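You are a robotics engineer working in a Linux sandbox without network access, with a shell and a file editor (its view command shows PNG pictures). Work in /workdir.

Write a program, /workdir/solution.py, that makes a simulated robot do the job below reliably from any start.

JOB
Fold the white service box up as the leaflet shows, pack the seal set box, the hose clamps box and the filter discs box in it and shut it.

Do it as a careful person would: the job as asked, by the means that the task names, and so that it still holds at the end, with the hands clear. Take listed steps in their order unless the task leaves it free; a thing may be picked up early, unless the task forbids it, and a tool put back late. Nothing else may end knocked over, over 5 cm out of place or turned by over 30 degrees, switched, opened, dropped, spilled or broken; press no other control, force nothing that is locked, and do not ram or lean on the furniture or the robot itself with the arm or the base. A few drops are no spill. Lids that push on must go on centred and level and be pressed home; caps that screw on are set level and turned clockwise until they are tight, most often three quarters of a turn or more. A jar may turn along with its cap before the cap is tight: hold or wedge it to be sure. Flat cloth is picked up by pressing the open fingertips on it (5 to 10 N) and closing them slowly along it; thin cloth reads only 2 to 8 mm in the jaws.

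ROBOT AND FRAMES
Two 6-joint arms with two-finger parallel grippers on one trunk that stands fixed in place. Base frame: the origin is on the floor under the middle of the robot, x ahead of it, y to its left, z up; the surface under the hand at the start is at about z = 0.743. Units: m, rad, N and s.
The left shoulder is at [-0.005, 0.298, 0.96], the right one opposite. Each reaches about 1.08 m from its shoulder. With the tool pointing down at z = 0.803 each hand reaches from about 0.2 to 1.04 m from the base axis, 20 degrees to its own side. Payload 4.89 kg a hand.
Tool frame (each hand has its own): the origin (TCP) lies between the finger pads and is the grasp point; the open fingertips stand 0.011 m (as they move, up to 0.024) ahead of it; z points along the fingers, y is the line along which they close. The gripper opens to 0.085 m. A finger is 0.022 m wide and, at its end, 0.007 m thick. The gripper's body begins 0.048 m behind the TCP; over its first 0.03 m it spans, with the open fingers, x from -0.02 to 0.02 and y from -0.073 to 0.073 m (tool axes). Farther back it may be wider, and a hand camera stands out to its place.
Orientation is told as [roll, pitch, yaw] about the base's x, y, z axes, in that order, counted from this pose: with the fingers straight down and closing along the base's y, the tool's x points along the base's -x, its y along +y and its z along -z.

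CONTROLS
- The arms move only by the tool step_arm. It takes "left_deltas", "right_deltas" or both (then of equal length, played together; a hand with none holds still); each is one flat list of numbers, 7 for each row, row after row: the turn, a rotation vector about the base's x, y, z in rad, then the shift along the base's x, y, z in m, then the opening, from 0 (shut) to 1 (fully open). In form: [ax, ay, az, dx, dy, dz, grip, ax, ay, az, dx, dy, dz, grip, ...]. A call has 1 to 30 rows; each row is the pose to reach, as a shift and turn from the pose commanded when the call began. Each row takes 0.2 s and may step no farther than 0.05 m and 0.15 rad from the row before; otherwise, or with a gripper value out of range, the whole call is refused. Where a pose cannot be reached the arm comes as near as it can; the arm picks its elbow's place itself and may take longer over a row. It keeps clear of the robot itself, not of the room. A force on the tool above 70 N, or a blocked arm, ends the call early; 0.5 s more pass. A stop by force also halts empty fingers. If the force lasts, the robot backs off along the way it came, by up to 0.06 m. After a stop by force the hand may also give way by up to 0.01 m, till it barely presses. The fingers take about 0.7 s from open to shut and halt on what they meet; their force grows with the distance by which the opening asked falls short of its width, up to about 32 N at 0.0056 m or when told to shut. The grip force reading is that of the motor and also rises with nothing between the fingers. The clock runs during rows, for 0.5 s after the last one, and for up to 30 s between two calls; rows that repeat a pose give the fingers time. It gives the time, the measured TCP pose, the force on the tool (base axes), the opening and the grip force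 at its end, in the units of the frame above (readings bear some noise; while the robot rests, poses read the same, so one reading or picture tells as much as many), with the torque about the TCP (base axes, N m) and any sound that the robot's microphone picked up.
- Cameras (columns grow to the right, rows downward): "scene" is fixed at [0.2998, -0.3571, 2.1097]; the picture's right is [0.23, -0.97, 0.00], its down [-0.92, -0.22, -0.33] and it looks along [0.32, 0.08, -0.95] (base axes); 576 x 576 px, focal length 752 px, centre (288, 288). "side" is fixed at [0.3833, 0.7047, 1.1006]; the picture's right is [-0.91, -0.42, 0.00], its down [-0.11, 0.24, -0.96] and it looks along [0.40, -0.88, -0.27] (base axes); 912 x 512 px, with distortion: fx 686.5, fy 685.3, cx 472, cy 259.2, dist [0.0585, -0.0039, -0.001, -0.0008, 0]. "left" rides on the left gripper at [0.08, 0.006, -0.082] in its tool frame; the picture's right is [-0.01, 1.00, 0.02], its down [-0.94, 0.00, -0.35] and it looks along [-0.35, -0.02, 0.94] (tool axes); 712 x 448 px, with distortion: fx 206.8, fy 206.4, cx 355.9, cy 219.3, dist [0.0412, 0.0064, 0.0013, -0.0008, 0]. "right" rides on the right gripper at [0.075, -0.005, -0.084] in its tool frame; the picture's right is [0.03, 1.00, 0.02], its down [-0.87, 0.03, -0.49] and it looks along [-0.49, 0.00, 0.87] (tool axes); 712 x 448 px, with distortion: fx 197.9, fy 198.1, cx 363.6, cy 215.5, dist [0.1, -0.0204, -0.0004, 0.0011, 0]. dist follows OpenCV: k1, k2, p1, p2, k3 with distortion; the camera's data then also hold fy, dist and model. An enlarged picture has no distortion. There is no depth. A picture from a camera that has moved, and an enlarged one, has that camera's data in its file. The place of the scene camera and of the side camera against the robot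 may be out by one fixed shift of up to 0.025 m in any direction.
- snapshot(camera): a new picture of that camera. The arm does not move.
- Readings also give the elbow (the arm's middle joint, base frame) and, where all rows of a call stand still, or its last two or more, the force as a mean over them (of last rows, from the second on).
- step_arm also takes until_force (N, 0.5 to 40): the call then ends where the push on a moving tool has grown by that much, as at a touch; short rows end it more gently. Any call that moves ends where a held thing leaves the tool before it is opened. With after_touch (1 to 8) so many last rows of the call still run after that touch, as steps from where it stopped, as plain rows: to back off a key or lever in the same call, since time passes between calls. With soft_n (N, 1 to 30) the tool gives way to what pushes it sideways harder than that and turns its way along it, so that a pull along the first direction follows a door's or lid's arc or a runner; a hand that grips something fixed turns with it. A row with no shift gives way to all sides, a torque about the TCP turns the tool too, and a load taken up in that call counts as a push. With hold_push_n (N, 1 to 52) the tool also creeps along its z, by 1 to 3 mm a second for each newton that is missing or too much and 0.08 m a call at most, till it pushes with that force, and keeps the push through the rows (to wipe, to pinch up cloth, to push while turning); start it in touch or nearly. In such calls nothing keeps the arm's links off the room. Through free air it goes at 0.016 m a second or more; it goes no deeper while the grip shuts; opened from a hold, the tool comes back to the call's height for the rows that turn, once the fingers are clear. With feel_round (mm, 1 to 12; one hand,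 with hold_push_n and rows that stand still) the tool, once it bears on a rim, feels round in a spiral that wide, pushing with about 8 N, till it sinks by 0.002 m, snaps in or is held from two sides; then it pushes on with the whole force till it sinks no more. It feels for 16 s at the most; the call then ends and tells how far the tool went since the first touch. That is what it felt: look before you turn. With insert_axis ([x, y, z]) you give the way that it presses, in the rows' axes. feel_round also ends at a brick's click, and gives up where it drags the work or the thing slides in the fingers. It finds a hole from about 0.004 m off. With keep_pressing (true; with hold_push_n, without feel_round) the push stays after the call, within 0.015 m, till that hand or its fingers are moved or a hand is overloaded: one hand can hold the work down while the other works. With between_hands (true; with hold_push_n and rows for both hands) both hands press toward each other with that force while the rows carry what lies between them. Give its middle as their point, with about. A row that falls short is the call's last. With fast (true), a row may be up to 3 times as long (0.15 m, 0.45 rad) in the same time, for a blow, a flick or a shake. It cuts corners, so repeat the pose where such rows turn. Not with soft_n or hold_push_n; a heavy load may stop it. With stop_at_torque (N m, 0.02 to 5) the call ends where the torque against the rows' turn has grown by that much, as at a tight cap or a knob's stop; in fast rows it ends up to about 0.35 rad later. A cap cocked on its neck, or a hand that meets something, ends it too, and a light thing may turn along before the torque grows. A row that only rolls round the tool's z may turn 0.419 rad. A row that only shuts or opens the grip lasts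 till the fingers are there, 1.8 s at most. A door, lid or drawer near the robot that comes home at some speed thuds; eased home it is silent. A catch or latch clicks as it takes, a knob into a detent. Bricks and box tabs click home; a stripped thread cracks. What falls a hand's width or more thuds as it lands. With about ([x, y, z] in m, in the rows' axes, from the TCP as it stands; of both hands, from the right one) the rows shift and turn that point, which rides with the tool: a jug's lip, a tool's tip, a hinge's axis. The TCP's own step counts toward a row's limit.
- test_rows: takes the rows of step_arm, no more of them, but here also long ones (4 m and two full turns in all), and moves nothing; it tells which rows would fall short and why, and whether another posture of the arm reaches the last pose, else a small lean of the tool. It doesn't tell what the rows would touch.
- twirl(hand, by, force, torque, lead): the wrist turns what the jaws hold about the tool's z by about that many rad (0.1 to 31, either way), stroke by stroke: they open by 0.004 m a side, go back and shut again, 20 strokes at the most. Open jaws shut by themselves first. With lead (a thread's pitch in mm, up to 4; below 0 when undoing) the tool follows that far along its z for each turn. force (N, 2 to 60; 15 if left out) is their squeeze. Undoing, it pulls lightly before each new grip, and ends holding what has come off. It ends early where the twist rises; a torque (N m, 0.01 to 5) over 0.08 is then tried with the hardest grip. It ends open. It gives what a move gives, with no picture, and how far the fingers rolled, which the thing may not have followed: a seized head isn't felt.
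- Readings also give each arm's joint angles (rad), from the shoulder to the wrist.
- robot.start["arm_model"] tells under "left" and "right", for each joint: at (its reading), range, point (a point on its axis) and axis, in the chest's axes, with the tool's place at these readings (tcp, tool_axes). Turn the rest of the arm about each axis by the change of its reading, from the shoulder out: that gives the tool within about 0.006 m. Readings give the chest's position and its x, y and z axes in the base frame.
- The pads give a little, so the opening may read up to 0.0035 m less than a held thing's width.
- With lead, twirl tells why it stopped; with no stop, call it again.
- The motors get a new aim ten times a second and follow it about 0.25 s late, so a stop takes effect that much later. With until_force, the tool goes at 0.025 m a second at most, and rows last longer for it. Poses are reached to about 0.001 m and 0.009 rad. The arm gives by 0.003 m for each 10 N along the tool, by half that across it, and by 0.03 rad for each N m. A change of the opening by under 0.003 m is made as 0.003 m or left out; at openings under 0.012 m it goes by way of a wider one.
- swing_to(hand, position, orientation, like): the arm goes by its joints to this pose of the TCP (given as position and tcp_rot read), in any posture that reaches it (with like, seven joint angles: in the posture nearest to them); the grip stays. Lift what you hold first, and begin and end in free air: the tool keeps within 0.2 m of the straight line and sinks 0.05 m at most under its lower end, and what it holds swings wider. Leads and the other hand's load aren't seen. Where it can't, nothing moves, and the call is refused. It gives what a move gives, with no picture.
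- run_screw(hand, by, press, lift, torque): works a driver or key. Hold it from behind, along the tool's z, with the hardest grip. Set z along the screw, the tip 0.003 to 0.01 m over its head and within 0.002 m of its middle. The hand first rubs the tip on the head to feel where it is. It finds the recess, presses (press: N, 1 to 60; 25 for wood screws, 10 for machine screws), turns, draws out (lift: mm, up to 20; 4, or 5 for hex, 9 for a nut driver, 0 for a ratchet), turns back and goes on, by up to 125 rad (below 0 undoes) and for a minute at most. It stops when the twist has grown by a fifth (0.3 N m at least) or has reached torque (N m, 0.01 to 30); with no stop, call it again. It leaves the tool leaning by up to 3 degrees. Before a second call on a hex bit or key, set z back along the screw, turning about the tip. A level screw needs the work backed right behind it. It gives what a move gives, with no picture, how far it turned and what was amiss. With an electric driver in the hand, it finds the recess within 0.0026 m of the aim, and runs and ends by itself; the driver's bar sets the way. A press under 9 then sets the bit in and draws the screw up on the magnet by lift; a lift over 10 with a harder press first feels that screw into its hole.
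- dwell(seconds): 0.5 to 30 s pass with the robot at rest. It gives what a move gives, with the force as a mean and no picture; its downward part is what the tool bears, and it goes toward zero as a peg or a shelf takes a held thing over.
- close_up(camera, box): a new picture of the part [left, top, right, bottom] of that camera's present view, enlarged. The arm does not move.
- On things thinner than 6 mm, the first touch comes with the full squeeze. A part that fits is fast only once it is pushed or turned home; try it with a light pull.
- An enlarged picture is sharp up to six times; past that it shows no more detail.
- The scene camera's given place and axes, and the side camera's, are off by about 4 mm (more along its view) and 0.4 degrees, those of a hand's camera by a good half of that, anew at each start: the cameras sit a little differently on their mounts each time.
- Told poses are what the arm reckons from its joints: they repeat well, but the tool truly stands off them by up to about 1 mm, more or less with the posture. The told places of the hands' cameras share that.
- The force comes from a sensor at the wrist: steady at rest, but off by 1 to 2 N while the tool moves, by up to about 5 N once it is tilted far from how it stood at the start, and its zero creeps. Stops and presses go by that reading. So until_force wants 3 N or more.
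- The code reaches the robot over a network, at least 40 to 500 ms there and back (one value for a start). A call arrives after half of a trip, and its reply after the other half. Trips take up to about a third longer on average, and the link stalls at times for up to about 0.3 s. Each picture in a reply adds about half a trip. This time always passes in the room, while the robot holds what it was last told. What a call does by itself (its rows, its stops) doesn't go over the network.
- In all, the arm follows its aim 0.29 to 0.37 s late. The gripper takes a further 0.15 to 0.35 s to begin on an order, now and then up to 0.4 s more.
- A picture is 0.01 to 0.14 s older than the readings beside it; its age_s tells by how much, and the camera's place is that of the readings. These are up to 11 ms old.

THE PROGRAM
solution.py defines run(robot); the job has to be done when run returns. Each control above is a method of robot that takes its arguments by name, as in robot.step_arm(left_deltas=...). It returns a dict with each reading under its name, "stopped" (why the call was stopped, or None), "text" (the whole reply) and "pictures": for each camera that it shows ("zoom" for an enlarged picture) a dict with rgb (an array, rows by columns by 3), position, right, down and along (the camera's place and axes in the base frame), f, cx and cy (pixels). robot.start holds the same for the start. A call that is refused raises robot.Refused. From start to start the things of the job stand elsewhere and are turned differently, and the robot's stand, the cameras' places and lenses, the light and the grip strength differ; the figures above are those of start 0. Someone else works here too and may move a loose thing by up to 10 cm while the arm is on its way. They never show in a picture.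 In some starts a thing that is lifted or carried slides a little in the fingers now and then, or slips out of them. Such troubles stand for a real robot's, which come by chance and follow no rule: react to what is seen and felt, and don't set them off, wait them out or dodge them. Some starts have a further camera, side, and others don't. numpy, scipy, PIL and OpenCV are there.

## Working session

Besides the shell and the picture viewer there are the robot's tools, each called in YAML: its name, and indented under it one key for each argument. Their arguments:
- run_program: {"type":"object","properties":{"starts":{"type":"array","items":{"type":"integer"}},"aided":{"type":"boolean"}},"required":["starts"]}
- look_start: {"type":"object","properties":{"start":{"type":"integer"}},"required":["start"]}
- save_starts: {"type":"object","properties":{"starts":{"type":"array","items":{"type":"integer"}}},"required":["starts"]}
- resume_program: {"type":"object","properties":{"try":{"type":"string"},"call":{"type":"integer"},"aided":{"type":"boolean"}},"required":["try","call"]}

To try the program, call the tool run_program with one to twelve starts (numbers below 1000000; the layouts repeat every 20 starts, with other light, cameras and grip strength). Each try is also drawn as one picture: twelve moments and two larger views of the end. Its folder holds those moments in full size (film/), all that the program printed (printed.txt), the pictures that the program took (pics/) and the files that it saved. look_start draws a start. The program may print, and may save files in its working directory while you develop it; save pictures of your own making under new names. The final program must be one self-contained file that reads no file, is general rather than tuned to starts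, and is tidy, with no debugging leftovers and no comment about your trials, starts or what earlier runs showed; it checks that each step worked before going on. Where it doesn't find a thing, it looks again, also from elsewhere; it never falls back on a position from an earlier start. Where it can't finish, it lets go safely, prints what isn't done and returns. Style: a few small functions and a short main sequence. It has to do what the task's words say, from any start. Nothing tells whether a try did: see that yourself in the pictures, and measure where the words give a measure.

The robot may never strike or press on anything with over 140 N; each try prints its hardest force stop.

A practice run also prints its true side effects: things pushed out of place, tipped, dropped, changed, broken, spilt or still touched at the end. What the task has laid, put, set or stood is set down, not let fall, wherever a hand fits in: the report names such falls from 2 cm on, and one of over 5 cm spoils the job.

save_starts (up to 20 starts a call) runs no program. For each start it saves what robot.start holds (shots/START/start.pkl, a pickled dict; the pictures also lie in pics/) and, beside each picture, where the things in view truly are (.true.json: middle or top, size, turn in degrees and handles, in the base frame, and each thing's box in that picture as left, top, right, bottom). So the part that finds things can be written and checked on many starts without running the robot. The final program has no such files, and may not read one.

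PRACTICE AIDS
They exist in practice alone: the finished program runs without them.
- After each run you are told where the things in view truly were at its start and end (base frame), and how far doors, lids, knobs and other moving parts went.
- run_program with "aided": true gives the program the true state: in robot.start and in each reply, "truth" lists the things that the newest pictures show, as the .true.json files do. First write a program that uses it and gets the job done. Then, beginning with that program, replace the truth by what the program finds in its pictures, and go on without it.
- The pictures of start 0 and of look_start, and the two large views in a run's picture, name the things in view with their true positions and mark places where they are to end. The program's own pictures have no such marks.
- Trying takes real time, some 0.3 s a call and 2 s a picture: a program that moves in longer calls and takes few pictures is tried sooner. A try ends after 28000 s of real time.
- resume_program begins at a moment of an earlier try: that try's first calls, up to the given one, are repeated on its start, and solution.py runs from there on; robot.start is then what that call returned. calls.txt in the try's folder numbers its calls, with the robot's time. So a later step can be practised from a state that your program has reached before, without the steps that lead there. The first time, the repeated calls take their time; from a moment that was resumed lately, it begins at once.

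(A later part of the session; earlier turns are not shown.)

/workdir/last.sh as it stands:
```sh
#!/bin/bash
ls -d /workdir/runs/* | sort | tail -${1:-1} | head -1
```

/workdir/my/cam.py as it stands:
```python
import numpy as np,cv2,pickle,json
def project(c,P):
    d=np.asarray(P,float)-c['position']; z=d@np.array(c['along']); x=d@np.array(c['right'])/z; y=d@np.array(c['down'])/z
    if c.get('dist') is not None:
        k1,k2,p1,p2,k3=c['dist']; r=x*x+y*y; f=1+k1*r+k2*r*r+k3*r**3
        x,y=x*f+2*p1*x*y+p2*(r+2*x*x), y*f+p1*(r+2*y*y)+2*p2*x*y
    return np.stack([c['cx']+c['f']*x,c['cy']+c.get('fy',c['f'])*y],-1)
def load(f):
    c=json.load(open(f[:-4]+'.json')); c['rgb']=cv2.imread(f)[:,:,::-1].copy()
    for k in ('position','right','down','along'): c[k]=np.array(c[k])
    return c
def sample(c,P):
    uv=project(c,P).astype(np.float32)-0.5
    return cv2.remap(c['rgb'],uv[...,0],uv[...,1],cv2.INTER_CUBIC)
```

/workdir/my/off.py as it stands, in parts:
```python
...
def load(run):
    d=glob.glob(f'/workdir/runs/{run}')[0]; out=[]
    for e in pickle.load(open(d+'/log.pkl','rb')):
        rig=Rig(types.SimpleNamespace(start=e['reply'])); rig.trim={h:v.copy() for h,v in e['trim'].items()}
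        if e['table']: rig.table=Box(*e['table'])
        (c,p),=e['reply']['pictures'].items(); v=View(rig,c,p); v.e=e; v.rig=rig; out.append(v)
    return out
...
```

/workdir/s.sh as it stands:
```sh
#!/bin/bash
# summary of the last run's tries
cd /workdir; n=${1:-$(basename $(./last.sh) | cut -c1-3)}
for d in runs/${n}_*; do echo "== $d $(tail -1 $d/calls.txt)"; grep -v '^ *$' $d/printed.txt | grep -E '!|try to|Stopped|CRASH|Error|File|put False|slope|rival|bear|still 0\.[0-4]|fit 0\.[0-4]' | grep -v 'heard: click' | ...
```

run_program:
  starts: [27,30,36,37,38,35]
  aided: true

```text
start 27: the program ran to its end; ended at 1335 s after 453 calls; force stops 1, the hardest at 70 N; side effects: none; picture: runs/065_start27/film.png
truly, at the start (base frame, m): white service box middle [0.696, -0.045, 0.741], turned 52.0 degrees; seal set box middle [0.823, -0.39, 0.749], turned -166.0 degrees; white service box inside top [0.694, -0.044, 0.743], turned 52.0 degrees; hose clamps box middle [0.966, -0.161, 0.749], turned 172.0 degrees; filter discs box middle [0.743, -0.282, 0.749], turned -25.0 degrees; white service box back wall middle [0.61, 0.023, 0.741], turned to -0.0 degrees (shut 90.0, open 0.0); white service box right back ear middle [0.692, 0.116, 0.741], turned to 0.0 degrees (shut 90.0, open 0.0); white service box lid middle [0.528, 0.087, 0.741], turned to -0.0 degrees (shut 90.0, open 0.0); white service box right lid wing middle [0.595, 0.177, 0.741], turned to 0.0 degrees (shut 90.0, open 0.0); white service box right side middle [0.773, 0.052, 0.741], turned to -0.0 degrees (shut 90.0, open 0.0); white service box left back ear middle [0.538, -0.079, 0.741], turned to 0.0 degrees (shut 90.0, open 0.0); white service box left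 lid wing middle [0.457, 0.002, 0.741], turned to 0.0 degrees (shut 90.0, open 0.0); white service box lid flap middle [0.451, 0.149, 0.741], turned to -0.0 degrees (shut 90.0, open 0.0); white service box left side middle [0.619, -0.143, 0.741], turned to -0.0 degrees (shut 90.0, open 0.0); white service box front wall middle [0.781, -0.113, 0.741], turned to -0.0 degrees (shut 90.0, open 0.0); white service box right front ear middle [0.853, -0.012, 0.741], turned to -0.0 degrees (shut 90.0, open 0.0)
truly, at the end (base frame, m): white service box middle [0.634, -0.051, 0.741], turned 38.0 degrees; seal set box middle [0.597, -0.08, 0.752], turned -51.0 degrees; white service box inside top [0.633, -0.05, 0.743], turned 38.0 degrees; hose clamps box middle [0.635, -0.007, 0.752], turned 38.0 degrees; filter discs box middle [0.67, -0.055, 0.752], turned 128.0 degrees; white service box lid flap middle [0.474, 0.155, 0.865], turned to 61.3 degrees (shut 90.0, open 0.0); white service box wall top middle [0.679, -0.109, 0.807], turned to 89.0 degrees (shut 90.0, open 0.0); white service box inner wall middle [0.677, -0.106, 0.775], turned to 90.3 degrees (shut 90.0, open 0.0); white service box front wall middle [0.681, -0.112, 0.774], turned to 89.6 degrees (shut 90.0, open 0.0); white service box left front ear middle [0.63, -0.147, 0.774], turned to 89.6 degrees (shut 90.0, open 0.0); white service box right front ear middle [0.728, -0.071, 0.774], turned to 89.6 degrees (shut 90.0, open 0.0); white service box lid middle [0.512, 0.105, 0.803], turned to 4.8 degrees (shut 90.0, open 0.0); white service box right lid wing middle [0.584, 0.151, 0.826], turned to 95.0 degrees (shut 90.0, open 0.0); white service box left lid wing middle [0.45, 0.046, 0.826], turned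 to 94.5 degrees (shut 90.0, open 0.0); white service box left side middle [0.561, -0.107, 0.774], turned to 90.0 degrees (shut 90.0, open 0.0); white service box right side middle [0.706, 0.005, 0.774], turned to 89.8 degrees (shut 90.0, open 0.0)
truly, parts that move: white service box back wall turns from 90 (shut) to 0 (open) degrees: -0 at the start, -0 to 84.2 on the way, 24.2 at the end; white service box right back ear turns from 90 (shut) to 0 (open) degrees: 0 at the start, -30.2 to 159.7 on the way, 92.6 at the end; white service box lid turns from 90 (shut) to 0 (open) degrees: -0 at the start, -0 to 7.4 on the way, 4.8 at the end; white service box right lid wing turns from 90 (shut) to 0 (open) degrees: 0 at the start, 0 to 161.1 on the way, 95 at the end; white service box right side turns from 90 (shut) to 0 (open) degrees: -0 at the start, -0 to 147.7 on the way, 89.8 at the end; white service box left back ear turns from 90 (shut) to 0 (open) degrees: 0 at the start, -49.5 to 159.9 on the way, 92.6 at the end; white service box left lid wing turns from 90 (shut) to 0 (open) degrees: 0 at the start, 0 to 160.4 on the way, 94.5 at the end; white service box lid flap turns from 90 (shut) to 0 (open) degrees: -0 at the start, -0 to 106.8 on the way, 61.3 at the end

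start 30: the program ran to its end; ended at 1255 s after 453 calls; force stops 0; side effects: none; picture: runs/065_start30/film.png
truly, at the start (base frame, m): white service box middle [0.613, -0.114, 0.74], turned -22.0 degrees; seal set box middle [0.791, -0.306, 0.747], turned -178.0 degrees; white service box inside top [0.614, -0.113, 0.741], turned -22.0 degrees; hose clamps box middle [0.858, -0.426, 0.747], turned -174.0 degrees; filter discs box middle [0.665, -0.498, 0.747], turned 36.0 degrees; white service box left back ear middle [0.538, 0.028, 0.74], turned to 0.0 degrees (shut 90.0, open 0.0); white service box left lid wing middle [0.593, 0.129, 0.74], turned to 0.0 degrees (shut 90.0, open 0.0); white service box back wall middle [0.655, -0.013, 0.74], turned to -0.0 degrees (shut 90.0, open 0.0); white service box left side middle [0.499, -0.067, 0.74], turned to -0.0 degrees (shut 90.0, open 0.0); white service box lid middle [0.695, 0.083, 0.74], turned to -0.0 degrees (shut 90.0, open 0.0); white service box inner wall middle [0.544, -0.281, 0.74], turned to -0.0 degrees (shut 90.0, open 0.0); white service box lid flap middle [0.733, 0.175, 0.74], turned to -0.0 degrees (shut 90.0, open 0.0); white service box wall top middle [0.558, -0.248, 0.74], turned to -0.0 degrees (shut 90.0, open 0.0); white service box left front ear middle [0.46, -0.162, 0.74], turned to -0.0 degrees (shut 90.0, open 0.0); white service box right back ear middle [0.767, -0.067, 0.74], turned to 0.0 degrees (shut 90.0, open 0.0); white service box right lid wing middle [0.799, 0.043, 0.74], turned to 0.0 degrees (shut 90.0, open 0.0)
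truly, at the end (base frame, m): white service box middle [0.596, 0.09, 0.74], turned 0.0 degrees; seal set box middle [0.55, 0.093, 0.75], turned -89.0 degrees; white service box inside top [0.596, 0.092, 0.741], turned 0.0 degrees; hose clamps box middle [0.625, 0.125, 0.75], turned -179.0 degrees; filter discs box middle [0.622, 0.064, 0.75], turned 90.0 degrees; white service box lid middle [0.596, 0.097, 0.802], turned to 94.1 degrees (shut 90.0, open 0.0); white service box back wall middle [0.596, 0.168, 0.773], turned to 88.4 degrees (shut 90.0, open 0.0); white service box right back ear middle [0.658, 0.163, 0.772], turned to 92.5 degrees (shut 90.0, open 0.0); white service box left back ear middle [0.534, 0.162, 0.772], turned to 92.4 degrees (shut 90.0, open 0.0); white service box right lid wing middle [0.681, 0.095, 0.777], turned to 94.7 degrees (shut 90.0, open 0.0); white service box left lid wing middle [0.511, 0.094, 0.777], turned to 94.8 degrees (shut 90.0, open 0.0); white service box wall top middle [0.597, 0.017, 0.805], turned to 89.8 degrees (shut 90.0, open 0.0); white service box right side middle [0.688, 0.091, 0.773], turned to 89.8 degrees (shut 90.0, open 0.0); white service box left side middle [0.505, 0.09, 0.773], turned to 89.9 degrees (shut 90.0, open 0.0); white service box lid flap middle [0.597, 0.025, 0.771], turned to 85.8 degrees (shut 90.0, open 0.0); white service box inner wall middle [0.597, 0.021, 0.773], turned to 89.5 degrees (shut 90.0, open 0.0)
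truly, parts that move: white service box left back ear turns from 90 (shut) to 0 (open) degrees: 0 at the start, -45.3 to 159.5 on the way, 92.4 at the end; white service box left lid wing turns from 90 (shut) to 0 (open) degrees: 0 at the start, 0 to 161 on the way, 94.8 at the end; white service box back wall turns from 90 (shut) to 0 (open) degrees: -0 at the start, -0 to 90.5 on the way, 88.4 at the end; white service box left side turns from 90 (shut) to 0 (open) degrees: -0 at the start, -0 to 151.4 on the way, 89.9 at the end; white service box lid turns from 90 (shut) to 0 (open) degrees: -0 at the start, -0 to 94.1 on the way, 94.1 at the end; white service box inner wall turns from 90 (shut) to 0 (open) degrees: -0 at the start, -0.3 to 100.1 on the way, 89.5 at the end; white service box lid flap turns from 90 (shut) to 0 (open) degrees: -0 at the start, -0 to 111 on the way, 85.8 at the end; white service box wall top turns from 90 (shut) to 0 (open) degrees: -0 at the start, -0.7 to 97 on the way, 89.8 at the end

start 36: the program ran to its end; ended at 1307 s after 459 calls; force stops 0; side effects: none; picture: runs/065_start36/film.png
truly, at the start (base frame, m): white service box middle [0.553, 0.05, 0.75], turned 5.0 degrees; seal set box middle [0.832, -0.101, 0.756], turned 94.0 degrees; white service box inside top [0.553, 0.051, 0.751], turned 5.0 degrees; hose clamps box middle [0.688, -0.184, 0.757], turned 161.0 degrees; filter discs box middle [0.582, -0.233, 0.757], turned 113.0 degrees; white service box back wall middle [0.543, 0.158, 0.75], turned to -0.0 degrees (shut 90.0, open 0.0); white service box left back ear middle [0.42, 0.14, 0.75], turned to 0.0 degrees (shut 90.0, open 0.0); white service box lid middle [0.533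, 0.262, 0.75], turned to -0.0 degrees (shut 90.0, open 0.0); white service box right back ear middle [0.667, 0.163, 0.75], turned to 0.0 degrees (shut 90.0, open 0.0); white service box left side middle [0.429, 0.038, 0.75], turned to -0.0 degrees (shut 90.0, open 0.0); white service box right side middle [0.676, 0.061, 0.75], turned to -0.0 degrees (shut 90.0, open 0.0); white service box left lid wing middle [0.422, 0.255, 0.75], turned to 0.0 degrees (shut 90.0, open 0.0); white service box right lid wing middle [0.644, 0.276, 0.75], turned to 0.0 degrees (shut 90.0, open 0.0); white service box front wall middle [0.563, -0.059, 0.75], turned to -0.0 degrees (shut 90.0, open 0.0); white service box inner wall middle [0.569, -0.13, 0.75], turned to -0.0 degrees (shut 90.0, open 0.0); white service box lid flap middle [0.524, 0.361, 0.75], turned to -0.0 degrees (shut 90.0, open 0.0)
truly, at the end (base frame, m): white service box middle [0.58, 0.145, 0.75], turned 12.0 degrees; seal set box middle [0.528, 0.135, 0.759], turned 102.0 degrees; white service box inside top [0.579, 0.147, 0.751], turned 12.0 degrees; hose clamps box middle [0.599, 0.184, 0.76], turned -168.0 degrees; filter discs box middle [0.607, 0.125, 0.76], turned -78.0 degrees; white service box lid middle [0.578, 0.152, 0.812], turned to 93.5 degrees (shut 90.0, open 0.0); white service box back wall middle [0.564, 0.221, 0.782], turned to 88.2 degrees (shut 90.0, open 0.0); white service box right back ear middle [0.626, 0.229, 0.782], turned to 89.5 degrees (shut 90.0, open 0.0); white service box left back ear middle [0.504, 0.204, 0.782], turned to 90.8 degrees (shut 90.0, open 0.0); white service box wall top middle [0.595, 0.073, 0.815], turned to 88.3 degrees (shut 90.0, open 0.0); white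 service box right lid wing middle [0.662, 0.166, 0.788], turned to 95.5 degrees (shut 90.0, open 0.0); white service box left lid wing middle [0.496, 0.132, 0.788], turned to 94.3 degrees (shut 90.0, open 0.0); white service box left side middle [0.49, 0.126, 0.782], turned to 90.1 degrees (shut 90.0, open 0.0); white service box right side middle [0.67, 0.163, 0.782], turned to 89.6 degrees (shut 90.0, open 0.0); white service box front wall middle [0.595, 0.07, 0.782], turned to 89.6 degrees (shut 90.0, open 0.0); white service box lid flap middle [0.593, 0.081, 0.782], turned to 86.4 degrees (shut 90.0, open 0.0)
truly, parts that move: white service box back wall turns from 90 (shut) to 0 (open) degrees: -0 at the start, -0 to 90.4 on the way, 88.2 at the end; white service box left back ear turns from 90 (shut) to 0 (open) degrees: 0 at the start, -43.3 to 160.6 on the way, 90.8 at the end; white service box lid turns from 90 (shut) to 0 (open) degrees: -0 at the start, -0 to 93.5 on the way, 93.5 at the end; white service box right back ear turns from 90 (shut) to 0 (open) degrees: 0 at the start, -29.4 to 158.6 on the way, 89.5 at the end; white service box left side turns from 90 (shut) to 0 (open) degrees: -0 at the start, -0 to 150.8 on the way, 90.1 at the end; white service box right side turns from 90 (shut) to 0 (open) degrees: -0 at the start, -0 to 147.6 on the way, 89.6 at the end; white service box left lid wing turns from 90 (shut) to 0 (open) degrees: 0 at the start, 0 to 160.3 on the way, 94.3 at the end; white service box right lid wing turns from 90 (shut) to 0 (open) degrees: 0 at the start, 0 to 161.9 on the way, 95.5 at the end

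start 37: the program ran to its end; ended at 1203 s after 475 calls; force stops 0; side effects: none; picture: runs/065_start37/film.png
truly, at the start (base frame, m): white service box middle [0.657, -0.004, 0.734], turned 32.0 degrees; seal set box middle [0.879, -0.248, 0.742], turned -95.0 degrees; white service box inside top [0.656, -0.003, 0.735], turned 32.0 degrees; hose clamps box middle [0.59, -0.242, 0.742], turned -106.0 degrees; filter discs box middle [0.809, -0.328, 0.741], turned -71.0 degrees; white service box right lid wing middle [0.638, 0.239, 0.734], turned to 0.0 degrees (shut 90.0, open 0.0); white service box lid middle [0.545, 0.178, 0.734], turned to -0.0 degrees (shut 90.0, open 0.0); white service box right back ear middle [0.709, 0.148, 0.734], turned to 0.0 degrees (shut 90.0, open 0.0); white service box back wall middle [0.599, 0.089, 0.734], turned to -0.0 degrees (shut 90.0, open 0.0); white service box lid flap middle [0.493, 0.262, 0.734], turned to -0.0 degrees (shut 90.0, open 0.0); white service box right side middle [0.762, 0.061, 0.734], turned to -0.0 degrees (shut 90.0, open 0.0); white service box left lid wing middle [0.448, 0.122, 0.734], turned to 0.0 degrees (shut 90.0, open 0.0); white service box left back ear middle [0.497, 0.019, 0.734], turned to 0.0 degrees (shut 90.0, open 0.0); white service box left front ear middle [0.605, -0.156, 0.734], turned to -0.0 degrees (shut 90.0, open 0.0); white service box inner wall middle [0.751, -0.158, 0.734], turned to -0.0 degrees (shut 90.0, open 0.0); white service box left side middle [0.551, -0.069, 0.734], turned to -0.0 degrees (shut 90.0, open 0.0)
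truly, at the end (base frame, m): white service box middle [0.609, 0.109, 0.734], turned 7.0 degrees; seal set box middle [0.556, 0.105, 0.745], turned 98.0 degrees; white service box inside top [0.609, 0.11, 0.735], turned 7.0 degrees; hose clamps box middle [0.63, 0.15, 0.745], turned 8.0 degrees; filter discs box middle [0.637, 0.088, 0.744], turned 98.0 degrees; white service box lid middle [0.608, 0.116, 0.796], turned to 93.9 degrees (shut 90.0, open 0.0); white service box back wall middle [0.599, 0.186, 0.767], turned to 88.3 degrees (shut 90.0, open 0.0); white service box left back ear middle [0.538, 0.173, 0.766], turned to 91.1 degrees (shut 90.0, open 0.0); white service box right back ear middle [0.661, 0.189, 0.767], turned to 91.0 degrees (shut 90.0, open 0.0); white service box left lid wing middle [0.524, 0.102, 0.772], turned to 95.2 degrees (shut 90.0, open 0.0); white service box right lid wing middle [0.692, 0.124, 0.772], turned to 95.0 degrees (shut 90.0, open 0.0); white service box wall top middle [0.618, 0.036, 0.799], turned to 89.7 degrees (shut 90.0, open 0.0); white service box left side middle [0.518, 0.097, 0.767], turned to 89.9 degrees (shut 90.0, open 0.0); white service box right side middle [0.7, 0.12, 0.767], turned to 89.7 degrees (shut 90.0, open 0.0); white service box lid flap middle [0.617, 0.044, 0.766], turned to 86.0 degrees (shut 90.0, open 0.0); white service box inner wall middle [0.618, 0.04, 0.767], turned to 89.7 degrees (shut 90.0, open 0.0)
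truly, parts that move: white service box right lid wing turns from 90 (shut) to 0 (open) degrees: 0 at the start, 0 to 161.7 on the way, 95 at the end; white service box lid turns from 90 (shut) to 0 (open) degrees: -0 at the start, -0 to 93.9 on the way, 93.9 at the end; white service box right back ear turns from 90 (shut) to 0 (open) degrees: 0 at the start, -32.3 to 160.7 on the way, 91 at the end; white service box back wall turns from 90 (shut) to 0 (open) degrees: -0 at the start, -0 to 90.5 on the way, 88.3 at the end; white service box lid flap turns from 90 (shut) to 0 (open) degrees: -0 at the start, -0 to 112.8 on the way, 86 at the end; white service box right side turns from 90 (shut) to 0 (open) degrees: -0 at the start, -0 to 148.2 on the way, 89.7 at the end; white service box left lid wing turns from 90 (shut) to 0 (open) degrees: 0 at the start, 0 to 162.1 on the way, 95.2 at the end; white service box left back ear turns from 90 (shut) to 0 (open) degrees: 0 at the start, -44.8 to 159.8 on the way, 91.1 at the end

start 38: the program ran to its end; ended at 1099 s after 421 calls; force stops 0; side effects: none; picture: runs/065_start38/film.png
truly, at the start (base frame, m): white service box middle [0.666, -0.093, 0.742], turned 21.0 degrees; seal set box middle [0.548, -0.517, 0.75], turned -119.0 degrees; white service box inside top [0.666, -0.091, 0.744], turned 21.0 degrees; hose clamps box middle [0.516, -0.298, 0.75], turned -124.0 degrees; filter discs box middle [0.642, -0.378, 0.75], turned 89.0 degrees; white service box back wall middle [0.628, 0.01, 0.742], turned to -0.0 degrees (shut 90.0, open 0.0); white service box left back ear middle [0.514, -0.04, 0.742], turned to 0.0 degrees (shut 90.0, open 0.0); white service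 box left lid wing middle [0.485, 0.071, 0.742], turned to 0.0 degrees (shut 90.0, open 0.0); white service box lid middle [0.591, 0.107, 0.742], turned to -0.0 degrees (shut 90.0, open 0.0); white service box left side middle [0.55, -0.137, 0.742], turned to 0.0 degrees (shut 90.0, open 0.0); white service box lid flap middle [0.556, 0.2, 0.742], turned to -0.0 degrees (shut 90.0, open 0.0); white service box right back ear middle [0.746, 0.047, 0.742], turned to 0.0 degrees (shut 90.0, open 0.0); white service box right lid wing middle [0.694, 0.15, 0.742], turned to 0.0 degrees (shut 90.0, open 0.0); white service box right side middle [0.782, -0.049, 0.742], turned to -0.0 degrees (shut 90.0, open 0.0); white service box left front ear middle [0.587, -0.233, 0.742], turned to -0.0 degrees (shut 90.0, open 0.0); white service box front wall middle [0.705, -0.195, 0.742], turned to -0.0 degrees (shut 90.0, open 0.0)
truly, at the end (base frame, m): white service box middle [0.642, 0.051, 0.742], turned -10.0 degrees; seal set box middle [0.594, 0.064, 0.753], turned 80.0 degrees; white service box inside top [0.643, 0.052, 0.744], turned -10.0 degrees; hose clamps box middle [0.676, 0.081, 0.753], turned -10.0 degrees; filter discs box middle [0.664, 0.024, 0.753], turned 169.0 degrees; white service box lid middle [0.644, 0.058, 0.805], turned to 93.4 degrees (shut 90.0, open 0.0); white service box back wall middle [0.657, 0.127, 0.775], turned to 88.2 degrees (shut 90.0, open 0.0); white service box right back ear middle [0.717, 0.111, 0.775], turned to 90.5 degrees (shut 90.0, open 0.0); white service box left back ear middle [0.595, 0.134, 0.775], turned to 90.5 degrees (shut 90.0, open 0.0); white service box wall top middle [0.629, -0.022, 0.808], turned to 88.6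 degrees (shut 90.0, open 0.0); white service box right lid wing middle [0.727, 0.039, 0.781], turned to 94.7 degrees (shut 90.0, open 0.0); white service box left lid wing middle [0.56, 0.07, 0.781], turned to 94.7 degrees (shut 90.0, open 0.0); white service box right side middle [0.733, 0.034, 0.775], turned to 89.6 degrees (shut 90.0, open 0.0); white service box left side middle [0.552, 0.067, 0.775], turned to 89.7 degrees (shut 90.0, open 0.0); white service box lid flap middle [0.631, -0.013, 0.776], turned to 86.5 degrees (shut 90.0, open 0.0); white service box front wall middle [0.629, -0.025, 0.775], turned to 89.6 degrees (shut 90.0, open 0.0)
truly, parts that move: white service box back wall turns from 90 (shut) to 0 (open) degrees: -0 at the start, -0 to 90.4 on the way, 88.2 at the end; white service box left back ear turns from 90 (shut) to 0 (open) degrees: 0 at the start, -38.7 to 159.1 on the way, 90.5 at the end; white service box left lid wing turns from 90 (shut) to 0 (open) degrees: 0 at the start, 0 to 161.3 on the way, 94.7 at the end; white service box lid turns from 90 (shut) to 0 (open) degrees: -0 at the start, -0 to 93.4 on the way, 93.4 at the end; white service box left side turns from 90 (shut) to 0 (open) degrees: 0 at the start, 0 to 149.7 on the way, 89.7 at the end; white service box lid flap turns from 90 (shut) to 0 (open) degrees: -0 at the start, -0 to 112.7 on the way, 86.5 at the end; white service box right back ear turns from 90 (shut) to 0 (open) degrees: 0 at the start, -28.6 to 160.4 on the way, 90.5 at the end; white service box right lid wing turns from 90 (shut) to 0 (open) degrees: 0 at the start, 0 to 161.2 on the way, 94.7 at the end

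start 35: the program ran to its end; ended at 1378 s after 487 calls; force stops 0; side effects: none; picture: runs/065_start35/film.png
truly, at the start (base frame, m): white service box middle [0.576, 0.096, 0.733], turned 158.0 degrees; seal set box middle [0.482, -0.33, 0.74], turned -141.0 degrees; white service box inside top [0.576, 0.095, 0.734], turned 158.0 degrees; hose clamps box middle [0.524, -0.446, 0.74], turned 78.0 degrees; filter discs box middle [0.652, -0.414, 0.74], turned 48.0 degrees; white service box back wall middle [0.535, -0.005, 0.733], turned to -0.0 degrees (shut 90.0, open 0.0); white service box right side middle [0.461, 0.143, 0.733], turned to -0.0 degrees (shut 90.0, open 0.0); white service box front wall middle [0.618, 0.197, 0.733], turned to -0.0 degrees (shut 90.0, open 0.0); white service box right back ear middle [0.423, 0.048, 0.733], turned to 0.0 degrees (shut 90.0, open 0.0); white service box left side middle [0.691, 0.049, 0.733], turned to -0.0 degrees (shut 90.0, open 0.0); white service box left back ear middle [0.652, -0.046, 0.733], turned to 0.0 degrees (shut 90.0, open 0.0); white service box right front ear middle [0.5, 0.238, 0.733], turned to -0.0 degrees (shut 90.0, open 0.0); white service box wall top middle [0.631, 0.231, 0.733], turned to -0.0 degrees (shut 90.0, open 0.0); white service box left front ear middle [0.73, 0.144, 0.733], turned to -0.0 degrees (shut 90.0, open 0.0); white service box lid middle [0.496, -0.101, 0.733], turned to 0.0 degrees (shut 90.0, open 0.0); white service box inner wall middle [0.645, 0.263, 0.733], turned to -0.0 degrees (shut 90.0, open 0.0)
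truly, at the end (base frame, m): white service box middle [0.539, 0.228, 0.733], turned -176.0 degrees; seal set box middle [0.491, 0.227, 0.743], turned 93.0 degrees; white service box inside top [0.539, 0.226, 0.734], turned -176.0 degrees; hose clamps box middle [0.569, 0.198, 0.743], turned -176.0 degrees; filter discs box middle [0.564, 0.257, 0.743], turned -87.0 degrees; white service box lid middle [0.539, 0.221, 0.795], turned to 93.5 degrees (shut 90.0, open 0.0); white service box back wall middle [0.544, 0.15, 0.765], turned to 88.3 degrees (shut 90.0, open 0.0); white service box left back ear middle [0.605, 0.159, 0.765], turned to 91.5 degrees (shut 90.0, open 0.0); white service box right back ear middle [0.481, 0.152, 0.765], turned to 91.5 degrees (shut 90.0, open 0.0); white service box left lid wing middle [0.624, 0.229, 0.771], turned to 94.8 degrees (shut 90.0, open 0.0); white service box right lid wing middle [0.455, 0.218, 0.771], turned to 95.3 degrees (shut 90.0, open 0.0); white service box wall top middle [0.534, 0.301, 0.798], turned to 89.2 degrees (shut 90.0, open 0.0); white service box left side middle [0.63, 0.233, 0.765], turned to 89.9 degrees (shut 90.0, open 0.0); white service box right side middle [0.448, 0.222, 0.765], turned to 90.0 degrees (shut 90.0, open 0.0); white service box lid flap middle [0.535, 0.293, 0.765], turned to 86.4 degrees (shut 90.0, open 0.0); white service box inner wall middle [0.535, 0.297, 0.766], turned to 90.1 degrees (shut 90.0, open 0.0)
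truly, parts that move: white service box back wall turns from 90 (shut) to 0 (open) degrees: -0 at the start, -0 to 90.5 on the way, 88.3 at the end; white service box right side turns from 90 (shut) to 0 (open) degrees: -0 at the start, -0 to 152 on the way, 90 at the end; white service box front wall turns from 90 (shut) to 0 (open) degrees: -0 at the start, -0 to 90.5 on the way, 89.6 at the end; white service box right back ear turns from 90 (shut) to 0 (open) degrees: 0 at the start, -47.7 to 159.7 on the way, 91.5 at the end; white service box left side turns from 90 (shut) to 0 (open) degrees: -0 at the start, -0 to 150 on the way, 89.9 at the end; white service box left back ear turns from 90 (shut) to 0 (open) degrees: 0 at the start, -39.9 to 159.9 on the way, 91.5 at the end; white service box right front ear turns from 90 (shut) to 0 (open) degrees: -0 at the start, -47.8 to 160.1 on the way, 89.6 at the end; white service box wall top turns from 90 (shut) to 0 (open) degrees: -0 at the start, -0 to 96.9 on the way, 89.2 at the end
```

```bash
cd /workdir; cp -r src keep/src_065; ./s.sh 065 | head -70; grep -v '^ *$' runs/065_start27/printed.txt | tail -32 | cut -c1-200
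```

```text
== runs/065_start27 453 1334.2 s snapshot
   ! 211 stopped in row 3 (left hand): the force on the tool passed its limit at 70 N (the readings are from after the stop); the commanded pose is now the measured one
The try to fold the flap in broke off: stopped in row 3 (left hand): the force on the tool passed its limit at 70 N (the readings are from after the stop); the commanded 
   still 0.45 [-3.4 -0.4  0. ]
   still 0.48 [-1.9  0.2  0. ]
   ! 414 left hand out of reach, approached as far as the arm can: row 20 (row 20: the arm would meet the robot's body; short by 0.015 m and 0.0 rad)
The try to shut the lid broke off: a pose is out of reach.
   still 0.40 [-2.   2.4  0. ]
   ! 424 left hand out of reach, approached as far as the arm can: row 20 (row 20: the arm would meet the robot's body; short by 0.021 m and 0.0 rad)
The try to shut the lid broke off: a pose is out of reach.
[428] look fit 0.45 moved [0.3 1. ] err [ 1.3 -2.6] -1.0 back 42/24 lid 39/5 flap 52/61 ('seal', [-47.0, -0.0, 12.0], -89) ('hose', [28.0, 34.0, 12.0], 0) ('filt', [26.0,
[430] look fit 0.44 moved [0.2 0.1] err [ 1.1 -3.5] 0.0 back 33/24 lid 45/5 flap 63/61 ('seal', [-47.0, -0.0, 12.0], -89) ('hose', [28.0, 34.0, 12.0], 0) ('filt', [26.0, 
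   still 0.44 [-1.2  1.6  0. ]
   ! 438 left hand out of reach, approached as far as the arm can: row 20 (row 20: the arm would meet the robot's body; short by 0.004 m and 0.0 rad)
The try to shut the lid broke off: a pose is out of reach.
   still 0.40 [-1.9  1.7  0. ]
   ! 448 left hand out of reach, approached as far as the arm can: row 20 (row 20: the arm would meet the robot's body; short by 0.011 m and 0.0 rad)
The try to shut the lid broke off: a pose is out of reach.
Stopped: could not shut the lid. Not done: shut the lid.
== runs/065_start30 453 1255.0 s snapshot
   bear -4.62348955294874
   bear -5.623729413290107
   ! 142 stopped in row 19 (right hand): the held thing left the tool; the commanded pose is now the measured one
   slope -2.5 0.9822341
== runs/065_start35 487 1378.0 s snapshot
   still 0.45 [ 0.3 -1.5  0. ]
   slope -1.5 0.99000734
== runs/065_start36 459 1306.9 s snapshot
   bear -6.422875893954711
   bear -6.422875893954711
   slope -1.5 0.98441607
== runs/065_start37 475 1202.9 s snapshot
   slope -2.0 0.9903323
== runs/065_start38 421 1099.1 s snapshot
   slope -1.5 0.9889372
[320] look fit 0.58 moved [-0.1 -0.2] err [ 2.3 -1.7] 0.5 ('seal', [-47.0, -0.0, 12.0], -90)
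[324] hose c [ 1.9 -0.8 -0.2  4.3  3.8] [ 0.6 -1.  -0.1  1.3  0.9] lean 0 skew 0 cost 0 0
45.60:0.8 44.90:1.7 44.55:1.7 44.50:2.9    grip 46.9 44.5 0.0455 2.9
   still 0.54 [-1.8  1.3  0. ]
   put True -2.0 [-1.   0.6  2.1] 2.5
[363] look fit 0.61 moved [0.3 1.2] err [ 2.6 -1.6] 0.5 ('seal', [-46.0, -0.0, 12.0], -89) ('hose', [29.0, 34.0, 12.0], 0)
[366] look fit 0.59 moved [-0.3  0. ] err [ 2.3 -1.5] 0.4 ('seal', [-46.0, -0.0, 12.0], -89) ('hose', [29.0, 34.0, 12.0], 0)
[370] filter [ 1.1 -0.7  1.2  0.8  1.7] [-0.3 -1.3  0.7 -0.3  0.9] lean 0 skew 0 cost 0 0
54.06:0.5 53.06:1.1 52.41:1.3 52.36:3.0    grip 53.9 52.4 0.0532 3.0
   still 0.48 [-1.9  0.2  0. ]
   put True -0.4 [0.4 0.2 0.1] 2.9
[402] look fit 0.59 moved [ 0.  -0.1] err [ 2.3 -1.6] 0.5 ('seal', [-46.0, -0.0, 12.0], -89) ('hose', [29.0, 34.0, 12.0], 0) ('filt', [27.0, -25.0, 12.0], 90)
[406] look fit 0.65 moved [-1.8  3.8] err [0.5 2.1] -0.6 ('seal', [-46.0, -0.0, 12.0], -89) ('hose', [29.0, 34.0, 12.0], 0) ('filt', [27.0, -25.0, 12.0], 90)
   still 0.54 [-0.5  1.5  0. ]
   ! 414 left hand out of reach, approached as far as the arm can: row 20 (row 20: the arm would meet the robot's body; short by 0.015 m and 0.0 rad)
The try to shut the lid broke off: a pose is out of reach.
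[418] look fit 0.50 moved [ 0.8 -5.7] err [ 1.1 -3.5] 0.0 back 38/24 lid 39/5 flap 48/61 ('seal', [-46.0, -0.0, 12.0], -89) ('hose', [28.0, 34.0, 12.0], 0) ('filt', [27.0, -25.0, 12.0], 90)
   still 0.40 [-2.   2.4  0. ]
   ! 424 left hand out of reach, approached as far as the arm can: row 20 (row 20: the arm would meet the robot's body; short by 0.021 m and 0.0 rad)
The try to shut the lid broke off: a pose is out of reach.
[428] look fit 0.45 moved [0.3 1. ] err [ 1.3 -2.6] -1.0 back 42/24 lid 39/5 flap 52/61 ('seal', [-47.0, -0.0, 12.0], -89) ('hose', [28.0, 34.0, 12.0], 0) ('filt', [26.0, -25.0, 12.0], 90)
[430] look fit 0.44 moved [0.2 0.1] err [ 1.1 -3.5] 0.0 back 33/24 lid 45/5 flap 63/61 ('seal', [-47.0, -0.0, 12.0], -89) ('hose', [28.0, 34.0, 12.0], 0) ('filt', [26.0, -25.0, 12.0], 90)
[432] look fit 0.50 moved [-0.3  0.7] err [ 0.7 -2.9] -0.7 back 43/24 lid 38/5 flap 51/61 ('seal', [-47.0, -0.0, 12.0], -89) ('hose', [28.0, 34.0, 12.0], 0) ('filt', [26.0, -25.0, 12.0], 90)
   still 0.44 [-1.2  1.6  0. ]
   ! 438 left hand out of reach, approached as far as the arm can: row 20 (row 20: the arm would meet the robot's body; short by 0.004 m and 0.0 rad)
The try to shut the lid broke off: a pose is out of reach.
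[442] look fit 0.53 moved [-0.1  0.5] err [ 0.5 -2.3] -0.7 back 41/24 lid 39/5 flap 52/61 ('seal', [-47.0, -0.0, 12.0], -89) ('hose', [28.0, 34.0, 12.0], 0) ('filt', [26.0, -25.0, 12.0], 90)
   still 0.40 [-1.9  1.7  0. ]
   ! 448 left hand out of reach, approached as far as the arm can: row 20 (row 20: the arm would meet the robot's body; short by 0.011 m and 0.0 rad)
The try to shut the lid broke off: a pose is out of reach.
Stopped: could not shut the lid. Not done: shut the lid.
[453] END t=1334 FL [ 0.3 -0.6  0.5] FR [-0.7  0.1 -0.4] lid=5 wL=94 flap=61 B=([0.634, -0.051, 0.741], 38.0, 0)
```

```bash
cd /workdir; grep -v '^ *$' runs/065_start27/printed.txt | grep -n -B12 -A14 '! 211' | cut -c1-200; sed -n 200,218p runs/065_start27/calls.txt; grep -E 'goal|table' runs/065_start27/printed.txt; ls runs/065_start27/ runs/065_start27/pics | head -120 | tr '\n' ' '
```

```text
51-[172] look fit 0.72 moved [ 0.  -0.3] err [-0.2  0.7] -0.1 back 34/30
52-[182] look fit 0.85 moved [-0.3  1.2] err [-0.3  0.2] 0.2 back 1/-2
53-   push -0.1 2.3 [9.1 1.5 2.7]
54-[187] first t=596 FL [12.4 -1.9  1.4] FR [-2.1  2.4 30.6] bw=26 lid=2 wR=21 flap=1 B=([0.628, -0.045, 0.78], 38.0, 28)
55-   push -0.1 2.9 [9.2 1.5 2.2]
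56-[191] end t=608 FL [ 0.9 -1.6  3.6] FR [-1.3  2.2 29.9] wR=161
57-[195] look fit 0.86 moved [0.3 0.1] err [0.  0.3] 0.1 wing1 97/95
58-   push -4.0 1.5 [-8.1  0.5 -0.4]
59-[200] first t=634 FL [-7.2 -1.5 -0.5] FR [-0.9  2.  29.7] wL=22 wR=95
60-   push -4.0 1.5 [-8.1  0.2 -0.2]
61-[203] end t=645 FL [-1.1 -1.2  2.6] FR [-1.   2.1 30.1] wL=160
62-[207] look fit 0.83 moved [ 0.3 -0.1] err [0.3 0.3] 0.1 wing-1 93/95
63:   ! 211 stopped in row 3 (left hand): the force on the tool passed its limit at 70 N (the readings are from after the stop); the commanded pose is now the measured one
64-The try to fold the flap in broke off: stopped in row 3 (left hand): the force on the tool passed its limit at 70 N (the readings are from after the stop); the commanded pose is now the measured on
65-[217] look fit 0.81 moved [-0.2 -0.3] err [-0.   0.3] 0.1
66-   push -2.0 3.3 [-0.3 10.4  5.2]
67-[223] first t=697 FL [-0.1 13.2  1.5] FR [-4.4 -0.4 30.3] wL=95 flap=21
68-   push -2.0 3.3 [0.3 9.7 6.6]
69-[226] end t=708 FL [1.6 1.9 0.2] FR [-4.5 -0.2 30.6] flap=107
70-[230] look fit 0.77 moved [0.3 2.3] err [0.1 2.7] 0.1 flap 62/61
71-[237] look fit 0.70 moved [-0.5  0.1] err [-0.4  3.2] -0.5 floor 1/0 back 25/24 lid 5/5 wing1 98/95 wing-1 93/95
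72-[240] look fit 0.61 moved [ 2.9 -5. ] err [ 2.4 -1.9] 0.5
73-[244] seal s [-1.7  0.9  0.4  0.9  0.8] [-0.5  1.3  0.4 -0.2  0.3] lean 0 skew 0 cost 0 0
74-53.60:1.3 53.25:2.1 52.90:1.7 52.85:2.6 52.80:3.0    grip 54.3 52.8 0.0539 3.0
75-   still 0.45 [-3.4 -0.4  0. ]
76-   put True -1.1 [-0.2  0.7  0.5] 2.3
77-[281] look fit 0.58 moved [0.  0.2] err [ 2.4 -1.6] 0.5 ('seal', [-47.0, -0.0, 12.0], -90)
200 634.5 s step_arm
201 636.2 s step_arm
202 638.2 s step_arm
203 645.3 s step_arm
204 651.2 s dwell
205 654.3 s step_arm
206 657.6 s step_arm
207 658.0 s snapshot
208 663.6 s step_arm
209 665.4 s step_arm
210 666.7 s step_arm
211 668.4 s step_arm
212 670.5 s step_arm
213 672.8 s step_arm
214 674.4 s step_arm
215 675.7 s step_arm
216 680.8 s step_arm
217 681.2 s snapshot
218 686.5 s step_arm
table 0.43 37.0 -178 613 other 0.08
goal [ 120. -580.    0.] [ -0.   16.2  73.1  65.8 210.  123.  104.7  -1.4]
runs/065_start27/: calls.txt film film.png log.pkl pics printed.txt solution.py  runs/065_start27/pics: 000_left.json 000_left.png 000_right.json 000_right.png 000_scene.json 000_scene.png 000_side.json 000_side.png 003_left.json 003_left.png 006_left.json 006_left.png 009_left.json 009_left.png 012_left.json 012_left.png 015_left.json 015_left.png 018_right.json 018_right.png 021_right.json 021_right.png 024_right.json 024_right.png 027_right.json 027_right.png 036_left.json 036_left.png 037_right.json 037_right.png 044_right.json 044_right.png 054_right.json 054_right.png 070_right.json 070_right.png 079_right.json 079_right.png 094_right.json 094_right.png 103_right.json 103_right.png 110_right.json 110_right.png 118_right.json 118_right.png 126_left.json 126_left.png 136_left.json 136_left.png 146_left.json 146_left.png 155_right.json 155_right.png 171_right.json 171_right.png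 192_right.json 192_right.png 201_left.json 201_left.png 216_left.json 216_left.png 226_left.json 226_left.png 241_left.json 241_left.png 254_left.json 254_left.png 264_left.json 264_left.png 278_left.json 278_left.png 286_left.json 286_left.png 289_right.json 289_right.png 291_right.json 291_right.png 294_right.json 294_right.png 321_left.json 321_left.png 322_right.json 322_right.png 332_right.json 332_right.png 336_right.json 336_right.png 338_right.json 338_right.png 340_right.json 340_right.png 374_right.json 374_right.png 376_right.json 376_right.png 378_right.json 378_right.png 407_left.json 407_left.png 408_right.json 408_right.png 419_right.json 419_right.png 422_right.json 422_right.png 424_right.json 424_right.png 426_right.json 426_right.png 
```

View /workdir/runs/065_start27/film.png

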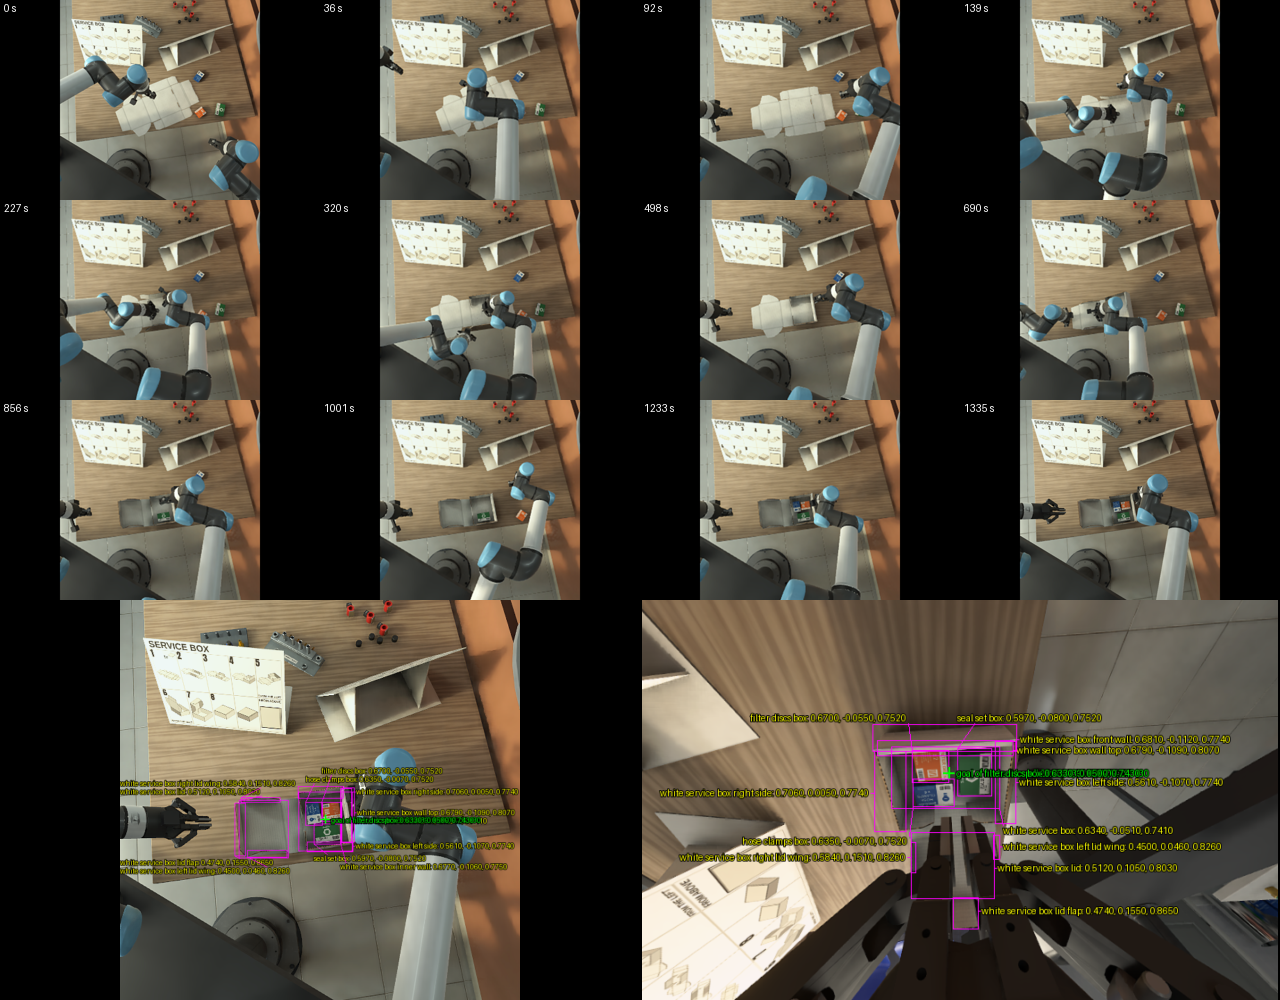

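```bash
cd /workdir; cat my/off.py; cat my/res.py; python3 - <<'E'
import pickle
L=pickle.load(open('runs/065_start27/log.pkl','rb'))
for e in L:
    if e['n'] in (207,217): print(e['n'],e['est'][:2],e['true'][:2],e['reply']['left_joint angles'])
E
cat my/dry.py | head -40; cat my/goal.py
```

```text
import sys,pickle,glob,json,time,types; sys.path.insert(0,'/workdir/my')
for f in sorted(glob.glob('/workdir/src/[0-9]*.py')): exec(compile(open(f).read(),f,'exec'))
from tr import truth
import cam
np.set_printoptions(precision=1,suppress=True,linewidth=170)
def start(i):
    s=pickle.load(open(f'/workdir/shots/{i}/start.pkl','rb')); rig=Rig(types.SimpleNamespace(start=s))
    return rig,{c:View(rig,c,p) for c,p in s['pictures'].items()}
def tbox(i):
    b=truth(i)['B']; return Box(np.array(b['centre'])*1000-[0,0,1.5],b['yaw'])
def draw(view,box,k=2):
    im=cv2.resize(view.picture['rgb'][:,:,::-1],None,fx=k,fy=k,interpolation=cv2.INTER_CUBIC)
    p,a=edges_in_sight(view,box,box.folds); ok=np.isfinite(view.colours(p)[:,0]); u,v=view.pixels(p)
    for x,y,o in zip(u,v,ok): cv2.circle(im,(int((x+.5)*k),int((y+.5)*k)),1,(0,0,255) if o else (255,200,0),-1)
    return im
def tile(ims,cols,w,out='/workdir/my/a.png'):
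    ims=[cv2.resize(m,(w,int(m.shape[0]*w/m.shape[1])),interpolation=cv2.INTER_AREA) for m in ims]; h=max(m.shape[0] for m in ims)
    ims=[np.pad(m,((0,h-m.shape[0]),(0,0),(0,0))) for m in ims]; ims+=[ims[0]*0]*(-len(ims)%cols)
    cv2.imwrite(out,np.vstack([np.hstack(ims[r:r+cols]) for r in range(0,len(ims),cols)]))
PIV={'B':(0,0),'B left side':(-91.5,0),'B right side':(91.5,0),'B front wall':(0,-76.5),'B back wall':(0,76.5),'B lid':(0,141.5),'B lid flap':(0,284),'B left lid wing':(-87.5,212.7),'B right lid wing':(87.5,212.7),'B wall top':(0,-141.7)}
def tbox(i):
    T=truth(i); ks=[k for k in PIV if k in T]
    a=np.array([PIV[k] for k in ks],float); b=np.array([T[k].get('pivot',T[k]['centre']) for k in ks])*1000
    za=(a-a.mean(0))@[1,1j]; zb=(b-b.mean(0))[:,:2]@[1,1j]; h=np.degrees(np.angle(np.sum(zb*za.conj())))
    o=b.mean(0)-turn(Z,h)@[*a.mean(0),1.5]; o[2]=(o[2]+np.mean(T['B']['foot_top_z'])*1000-1.5)/2
    return Box(o,h)
import warnings; warnings.simplefilter('ignore')
def load(run):
    d=glob.glob(f'/workdir/runs/{run}')[0]; out=[]
    for e in pickle.load(open(d+'/log.pkl','rb')):
        rig=Rig(types.SimpleNamespace(start=e['reply'])); rig.trim={h:v.copy() for h,v in e['trim'].items()}
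        if e['table']: rig.table=Box(*e['table'])
        (c,p),=e['reply']['pictures'].items(); v=View(rig,c,p); v.e=e; v.rig=rig; out.append(v)
    return out
def rect(v,G): return np.ascontiguousarray(np.nan_to_num(np.exp(v.colours(G))-12).clip(0,255).astype(np.uint8)[::-1,::-1,::-1])
def gray(w): return cv2.cvtColor(np.nan_to_num(w*255,nan=0).clip(0,255).astype(np.uint8)[::-1,::-1],cv2.COLOR_GRAY2BGR)
import pickle,glob,sys,os
RES={}
if os.path.exists('/workdir/dev/res.py'): exec(open('/workdir/dev/res.py').read())
for r in sys.argv[1:]:
    L=pickle.load(open(f'/workdir/runs/{r}/log.pkl','rb')); T=[e for e in L if 'true' in e]; e=T[len(T)//3]
    RES[r]=({h:v.round(5).tolist() for h,v in L[-1]['trim'].items()},(e['table'][0].round(1).tolist(),float(e['table'][1])),(e['true'][0].round(1).tolist(),round(float(e['true'][1]),1)))
open('/workdir/dev/res.py','w').write('RES=%r\n'%RES)
207 (array([633.2920225 , -51.25720232, 741.32891209]), np.float64(37.75482629032674)) (array([633.2232649 , -51.64952656, 742.35691985]), np.float64(37.6056340444509)) [0.098, -0.18, 0.0, 2.321, 2.391, 1.319, 0.785]
217 (array([633.30877835, -51.67532587, 741.32891209]), np.float64(37.69837208589279)) (array([633.49457801, -51.91273663, 742.51724825]), np.float64(37.60838419864283)) [0.093, -0.18, 0.0, 2.32, 2.384, 1.318, 0.784]
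from off import *
import off
R=pickle.load(open('tables.pkl','rb')); R[16]=(np.array([300,639,748.]),12.5)
class Dry(Rig):
    def __init__(s,i):
        super().__init__(types.SimpleNamespace(start=pickle.load(open(f'/workdir/shots/{i}/start.pkl','rb')))); s.log=[]; s.tag=''
    def follow(s,ways,**o):
        for h,w in ways.items(): s.log+=[(s.tag,h,p) for p in w]; s.told[h]=w[-1]
    def wait(s,t): pass
    def force(s,h): return np.zeros(3)
def bear(rig,box,hand,touch,n,height=140): travel(rig,box,hand,touch,height)
off.look=lambda *a:None; off.bear_on=bear; off.rep=lambda *a:None; off.print=lambda *a:None
RIGHT_BASE=ARM_BASE['right']
def reach(h,p):
    m=np.array([1,1 if h=='right' else -1,1]); C=(p.tcp-242*p.axes[:,2])*m; z=p.axes[:,2]*m
    x,y,_=C-RIGHT_BASE; aside=turn(Z,np.degrees(np.arctan2(y,x)-np.arcsin(134/np.hypot(x,y))))@Y
    W=C-134*aside-100*unit(np.cross(z,aside)); return np.linalg.norm(W-RIGHT_BASE)
def seq(rig,box):
    L,F=box.lid_hand,box.front_hand
    for h in HANDS: stand_by(rig,box,h)
    rig.log=[]
    def do(tag,*a): rig.tag=tag+''.join(str(x)[0] for x in a[:2]); getattr(off,tag)(rig,box,*a)
    for s in (1,-1): do('fold_side',s)
    do('look_at',F,np.zeros(3),leaning(-Y,20))
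    for s in (1,-1): do('fold_ear',s,-1)
    do('stand_by',L); do('hold',F,0,-10,25)
    for s in (1,-1): do('fold_ear',s,1); do('square_up',L,s)
    do('look_at',L,np.zeros(3),leaning(Y,20))
    do('stand_by',F); do('hold',L,0,30,25); do('raise_front'); do('roll_over'); do('stand_by',L); do('raise_back'); do('lay_lid_down')
    for s in (1,-1): do('fold_wing',s)
    do('fold_flap'); do('set_tray_down'); do('swing_lid'); do('tuck_flap'); do('press_lid')
if __name__=='__main__':
  rig=Dry(0); B={}
  for hd in (0,180):
    seq(rig,Box([0,0,0],hd)); B[hd]=rig.log[::2]
  for i in (0,1,7,9,14,16,15,19,3):
    T=Box(*R[i]); rig.table=T
    for yt in ((-380,-440) if i==15 else (-500,-580)):
        o=T.world([120,yt,0]); P=[(t,h,Pose(o+T.axes@p.tip,T.axes@p.axes,p.gap)) for t,h,p in B[180 if i==15 else 0]]
        f=lambda v:'%d %s'%v
import sys,os; sys.path.insert(0,'/workdir/my')
from off import *
TB=pickle.load(open('/workdir/my/tables.pkl','rb'))
OUT=np.vstack([p.edge for p in PANELS.values()])
for i in range(20):
    rig,views=start(i); box=tbox(i); T=Table(*TB[i]); rig.table=T
    rs=[r for r in sorted(glob.glob('/workdir/runs/0[4-6]*')) if int(r.split('start')[1])%20==i and os.path.exists(r+'/log.pkl') and 'agreed' in open(r+'/printed.txt').read()]
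    V=load(os.path.basename(rs[-1]))[:9] if rs else list(views.values())
    V=[v for v in V if 'true' not in getattr(v,'e',{})]
    T.chart(box,V); tr=truth(i)
    cartons=[Carton(np.array(tr[n]['centre'])*1000,tr[n]['yaw'],np.array(tr[n]['size'][:2])*1000) for n in CARTONS if n in tr]
    heading=T.heading+180*(cos(box.heading-T.heading)<0)
    places=[Box(T.world([x,y,0]),heading) for x in (120,180,200,220) for y in range(-650,-250,10)]
    gap=lambda p:min(c.distance(p.world(OUT)).min() for c in cartons)
    R=[spare_room(rig,p,cartons) for p in places]
    g=places[np.argmax(R)]; g2=places[np.argmax([min(r,gap(p)) for r,p in zip(R,places)])]
    print(i,len(rs),len(cartons),T.local(box.origin)[:2].round(),round(box.heading-T.heading),'gap0 %.0f'%gap(box),'|',T.local(g.origin)[:2],g.rooms[:5].round(),'gap %.0f'%gap(g),'|',*([T.local(g2.origin)[:2],g2.rooms[:5].round(),'gap %.0f'%gap(g2)] if g2 is not g else []))
```

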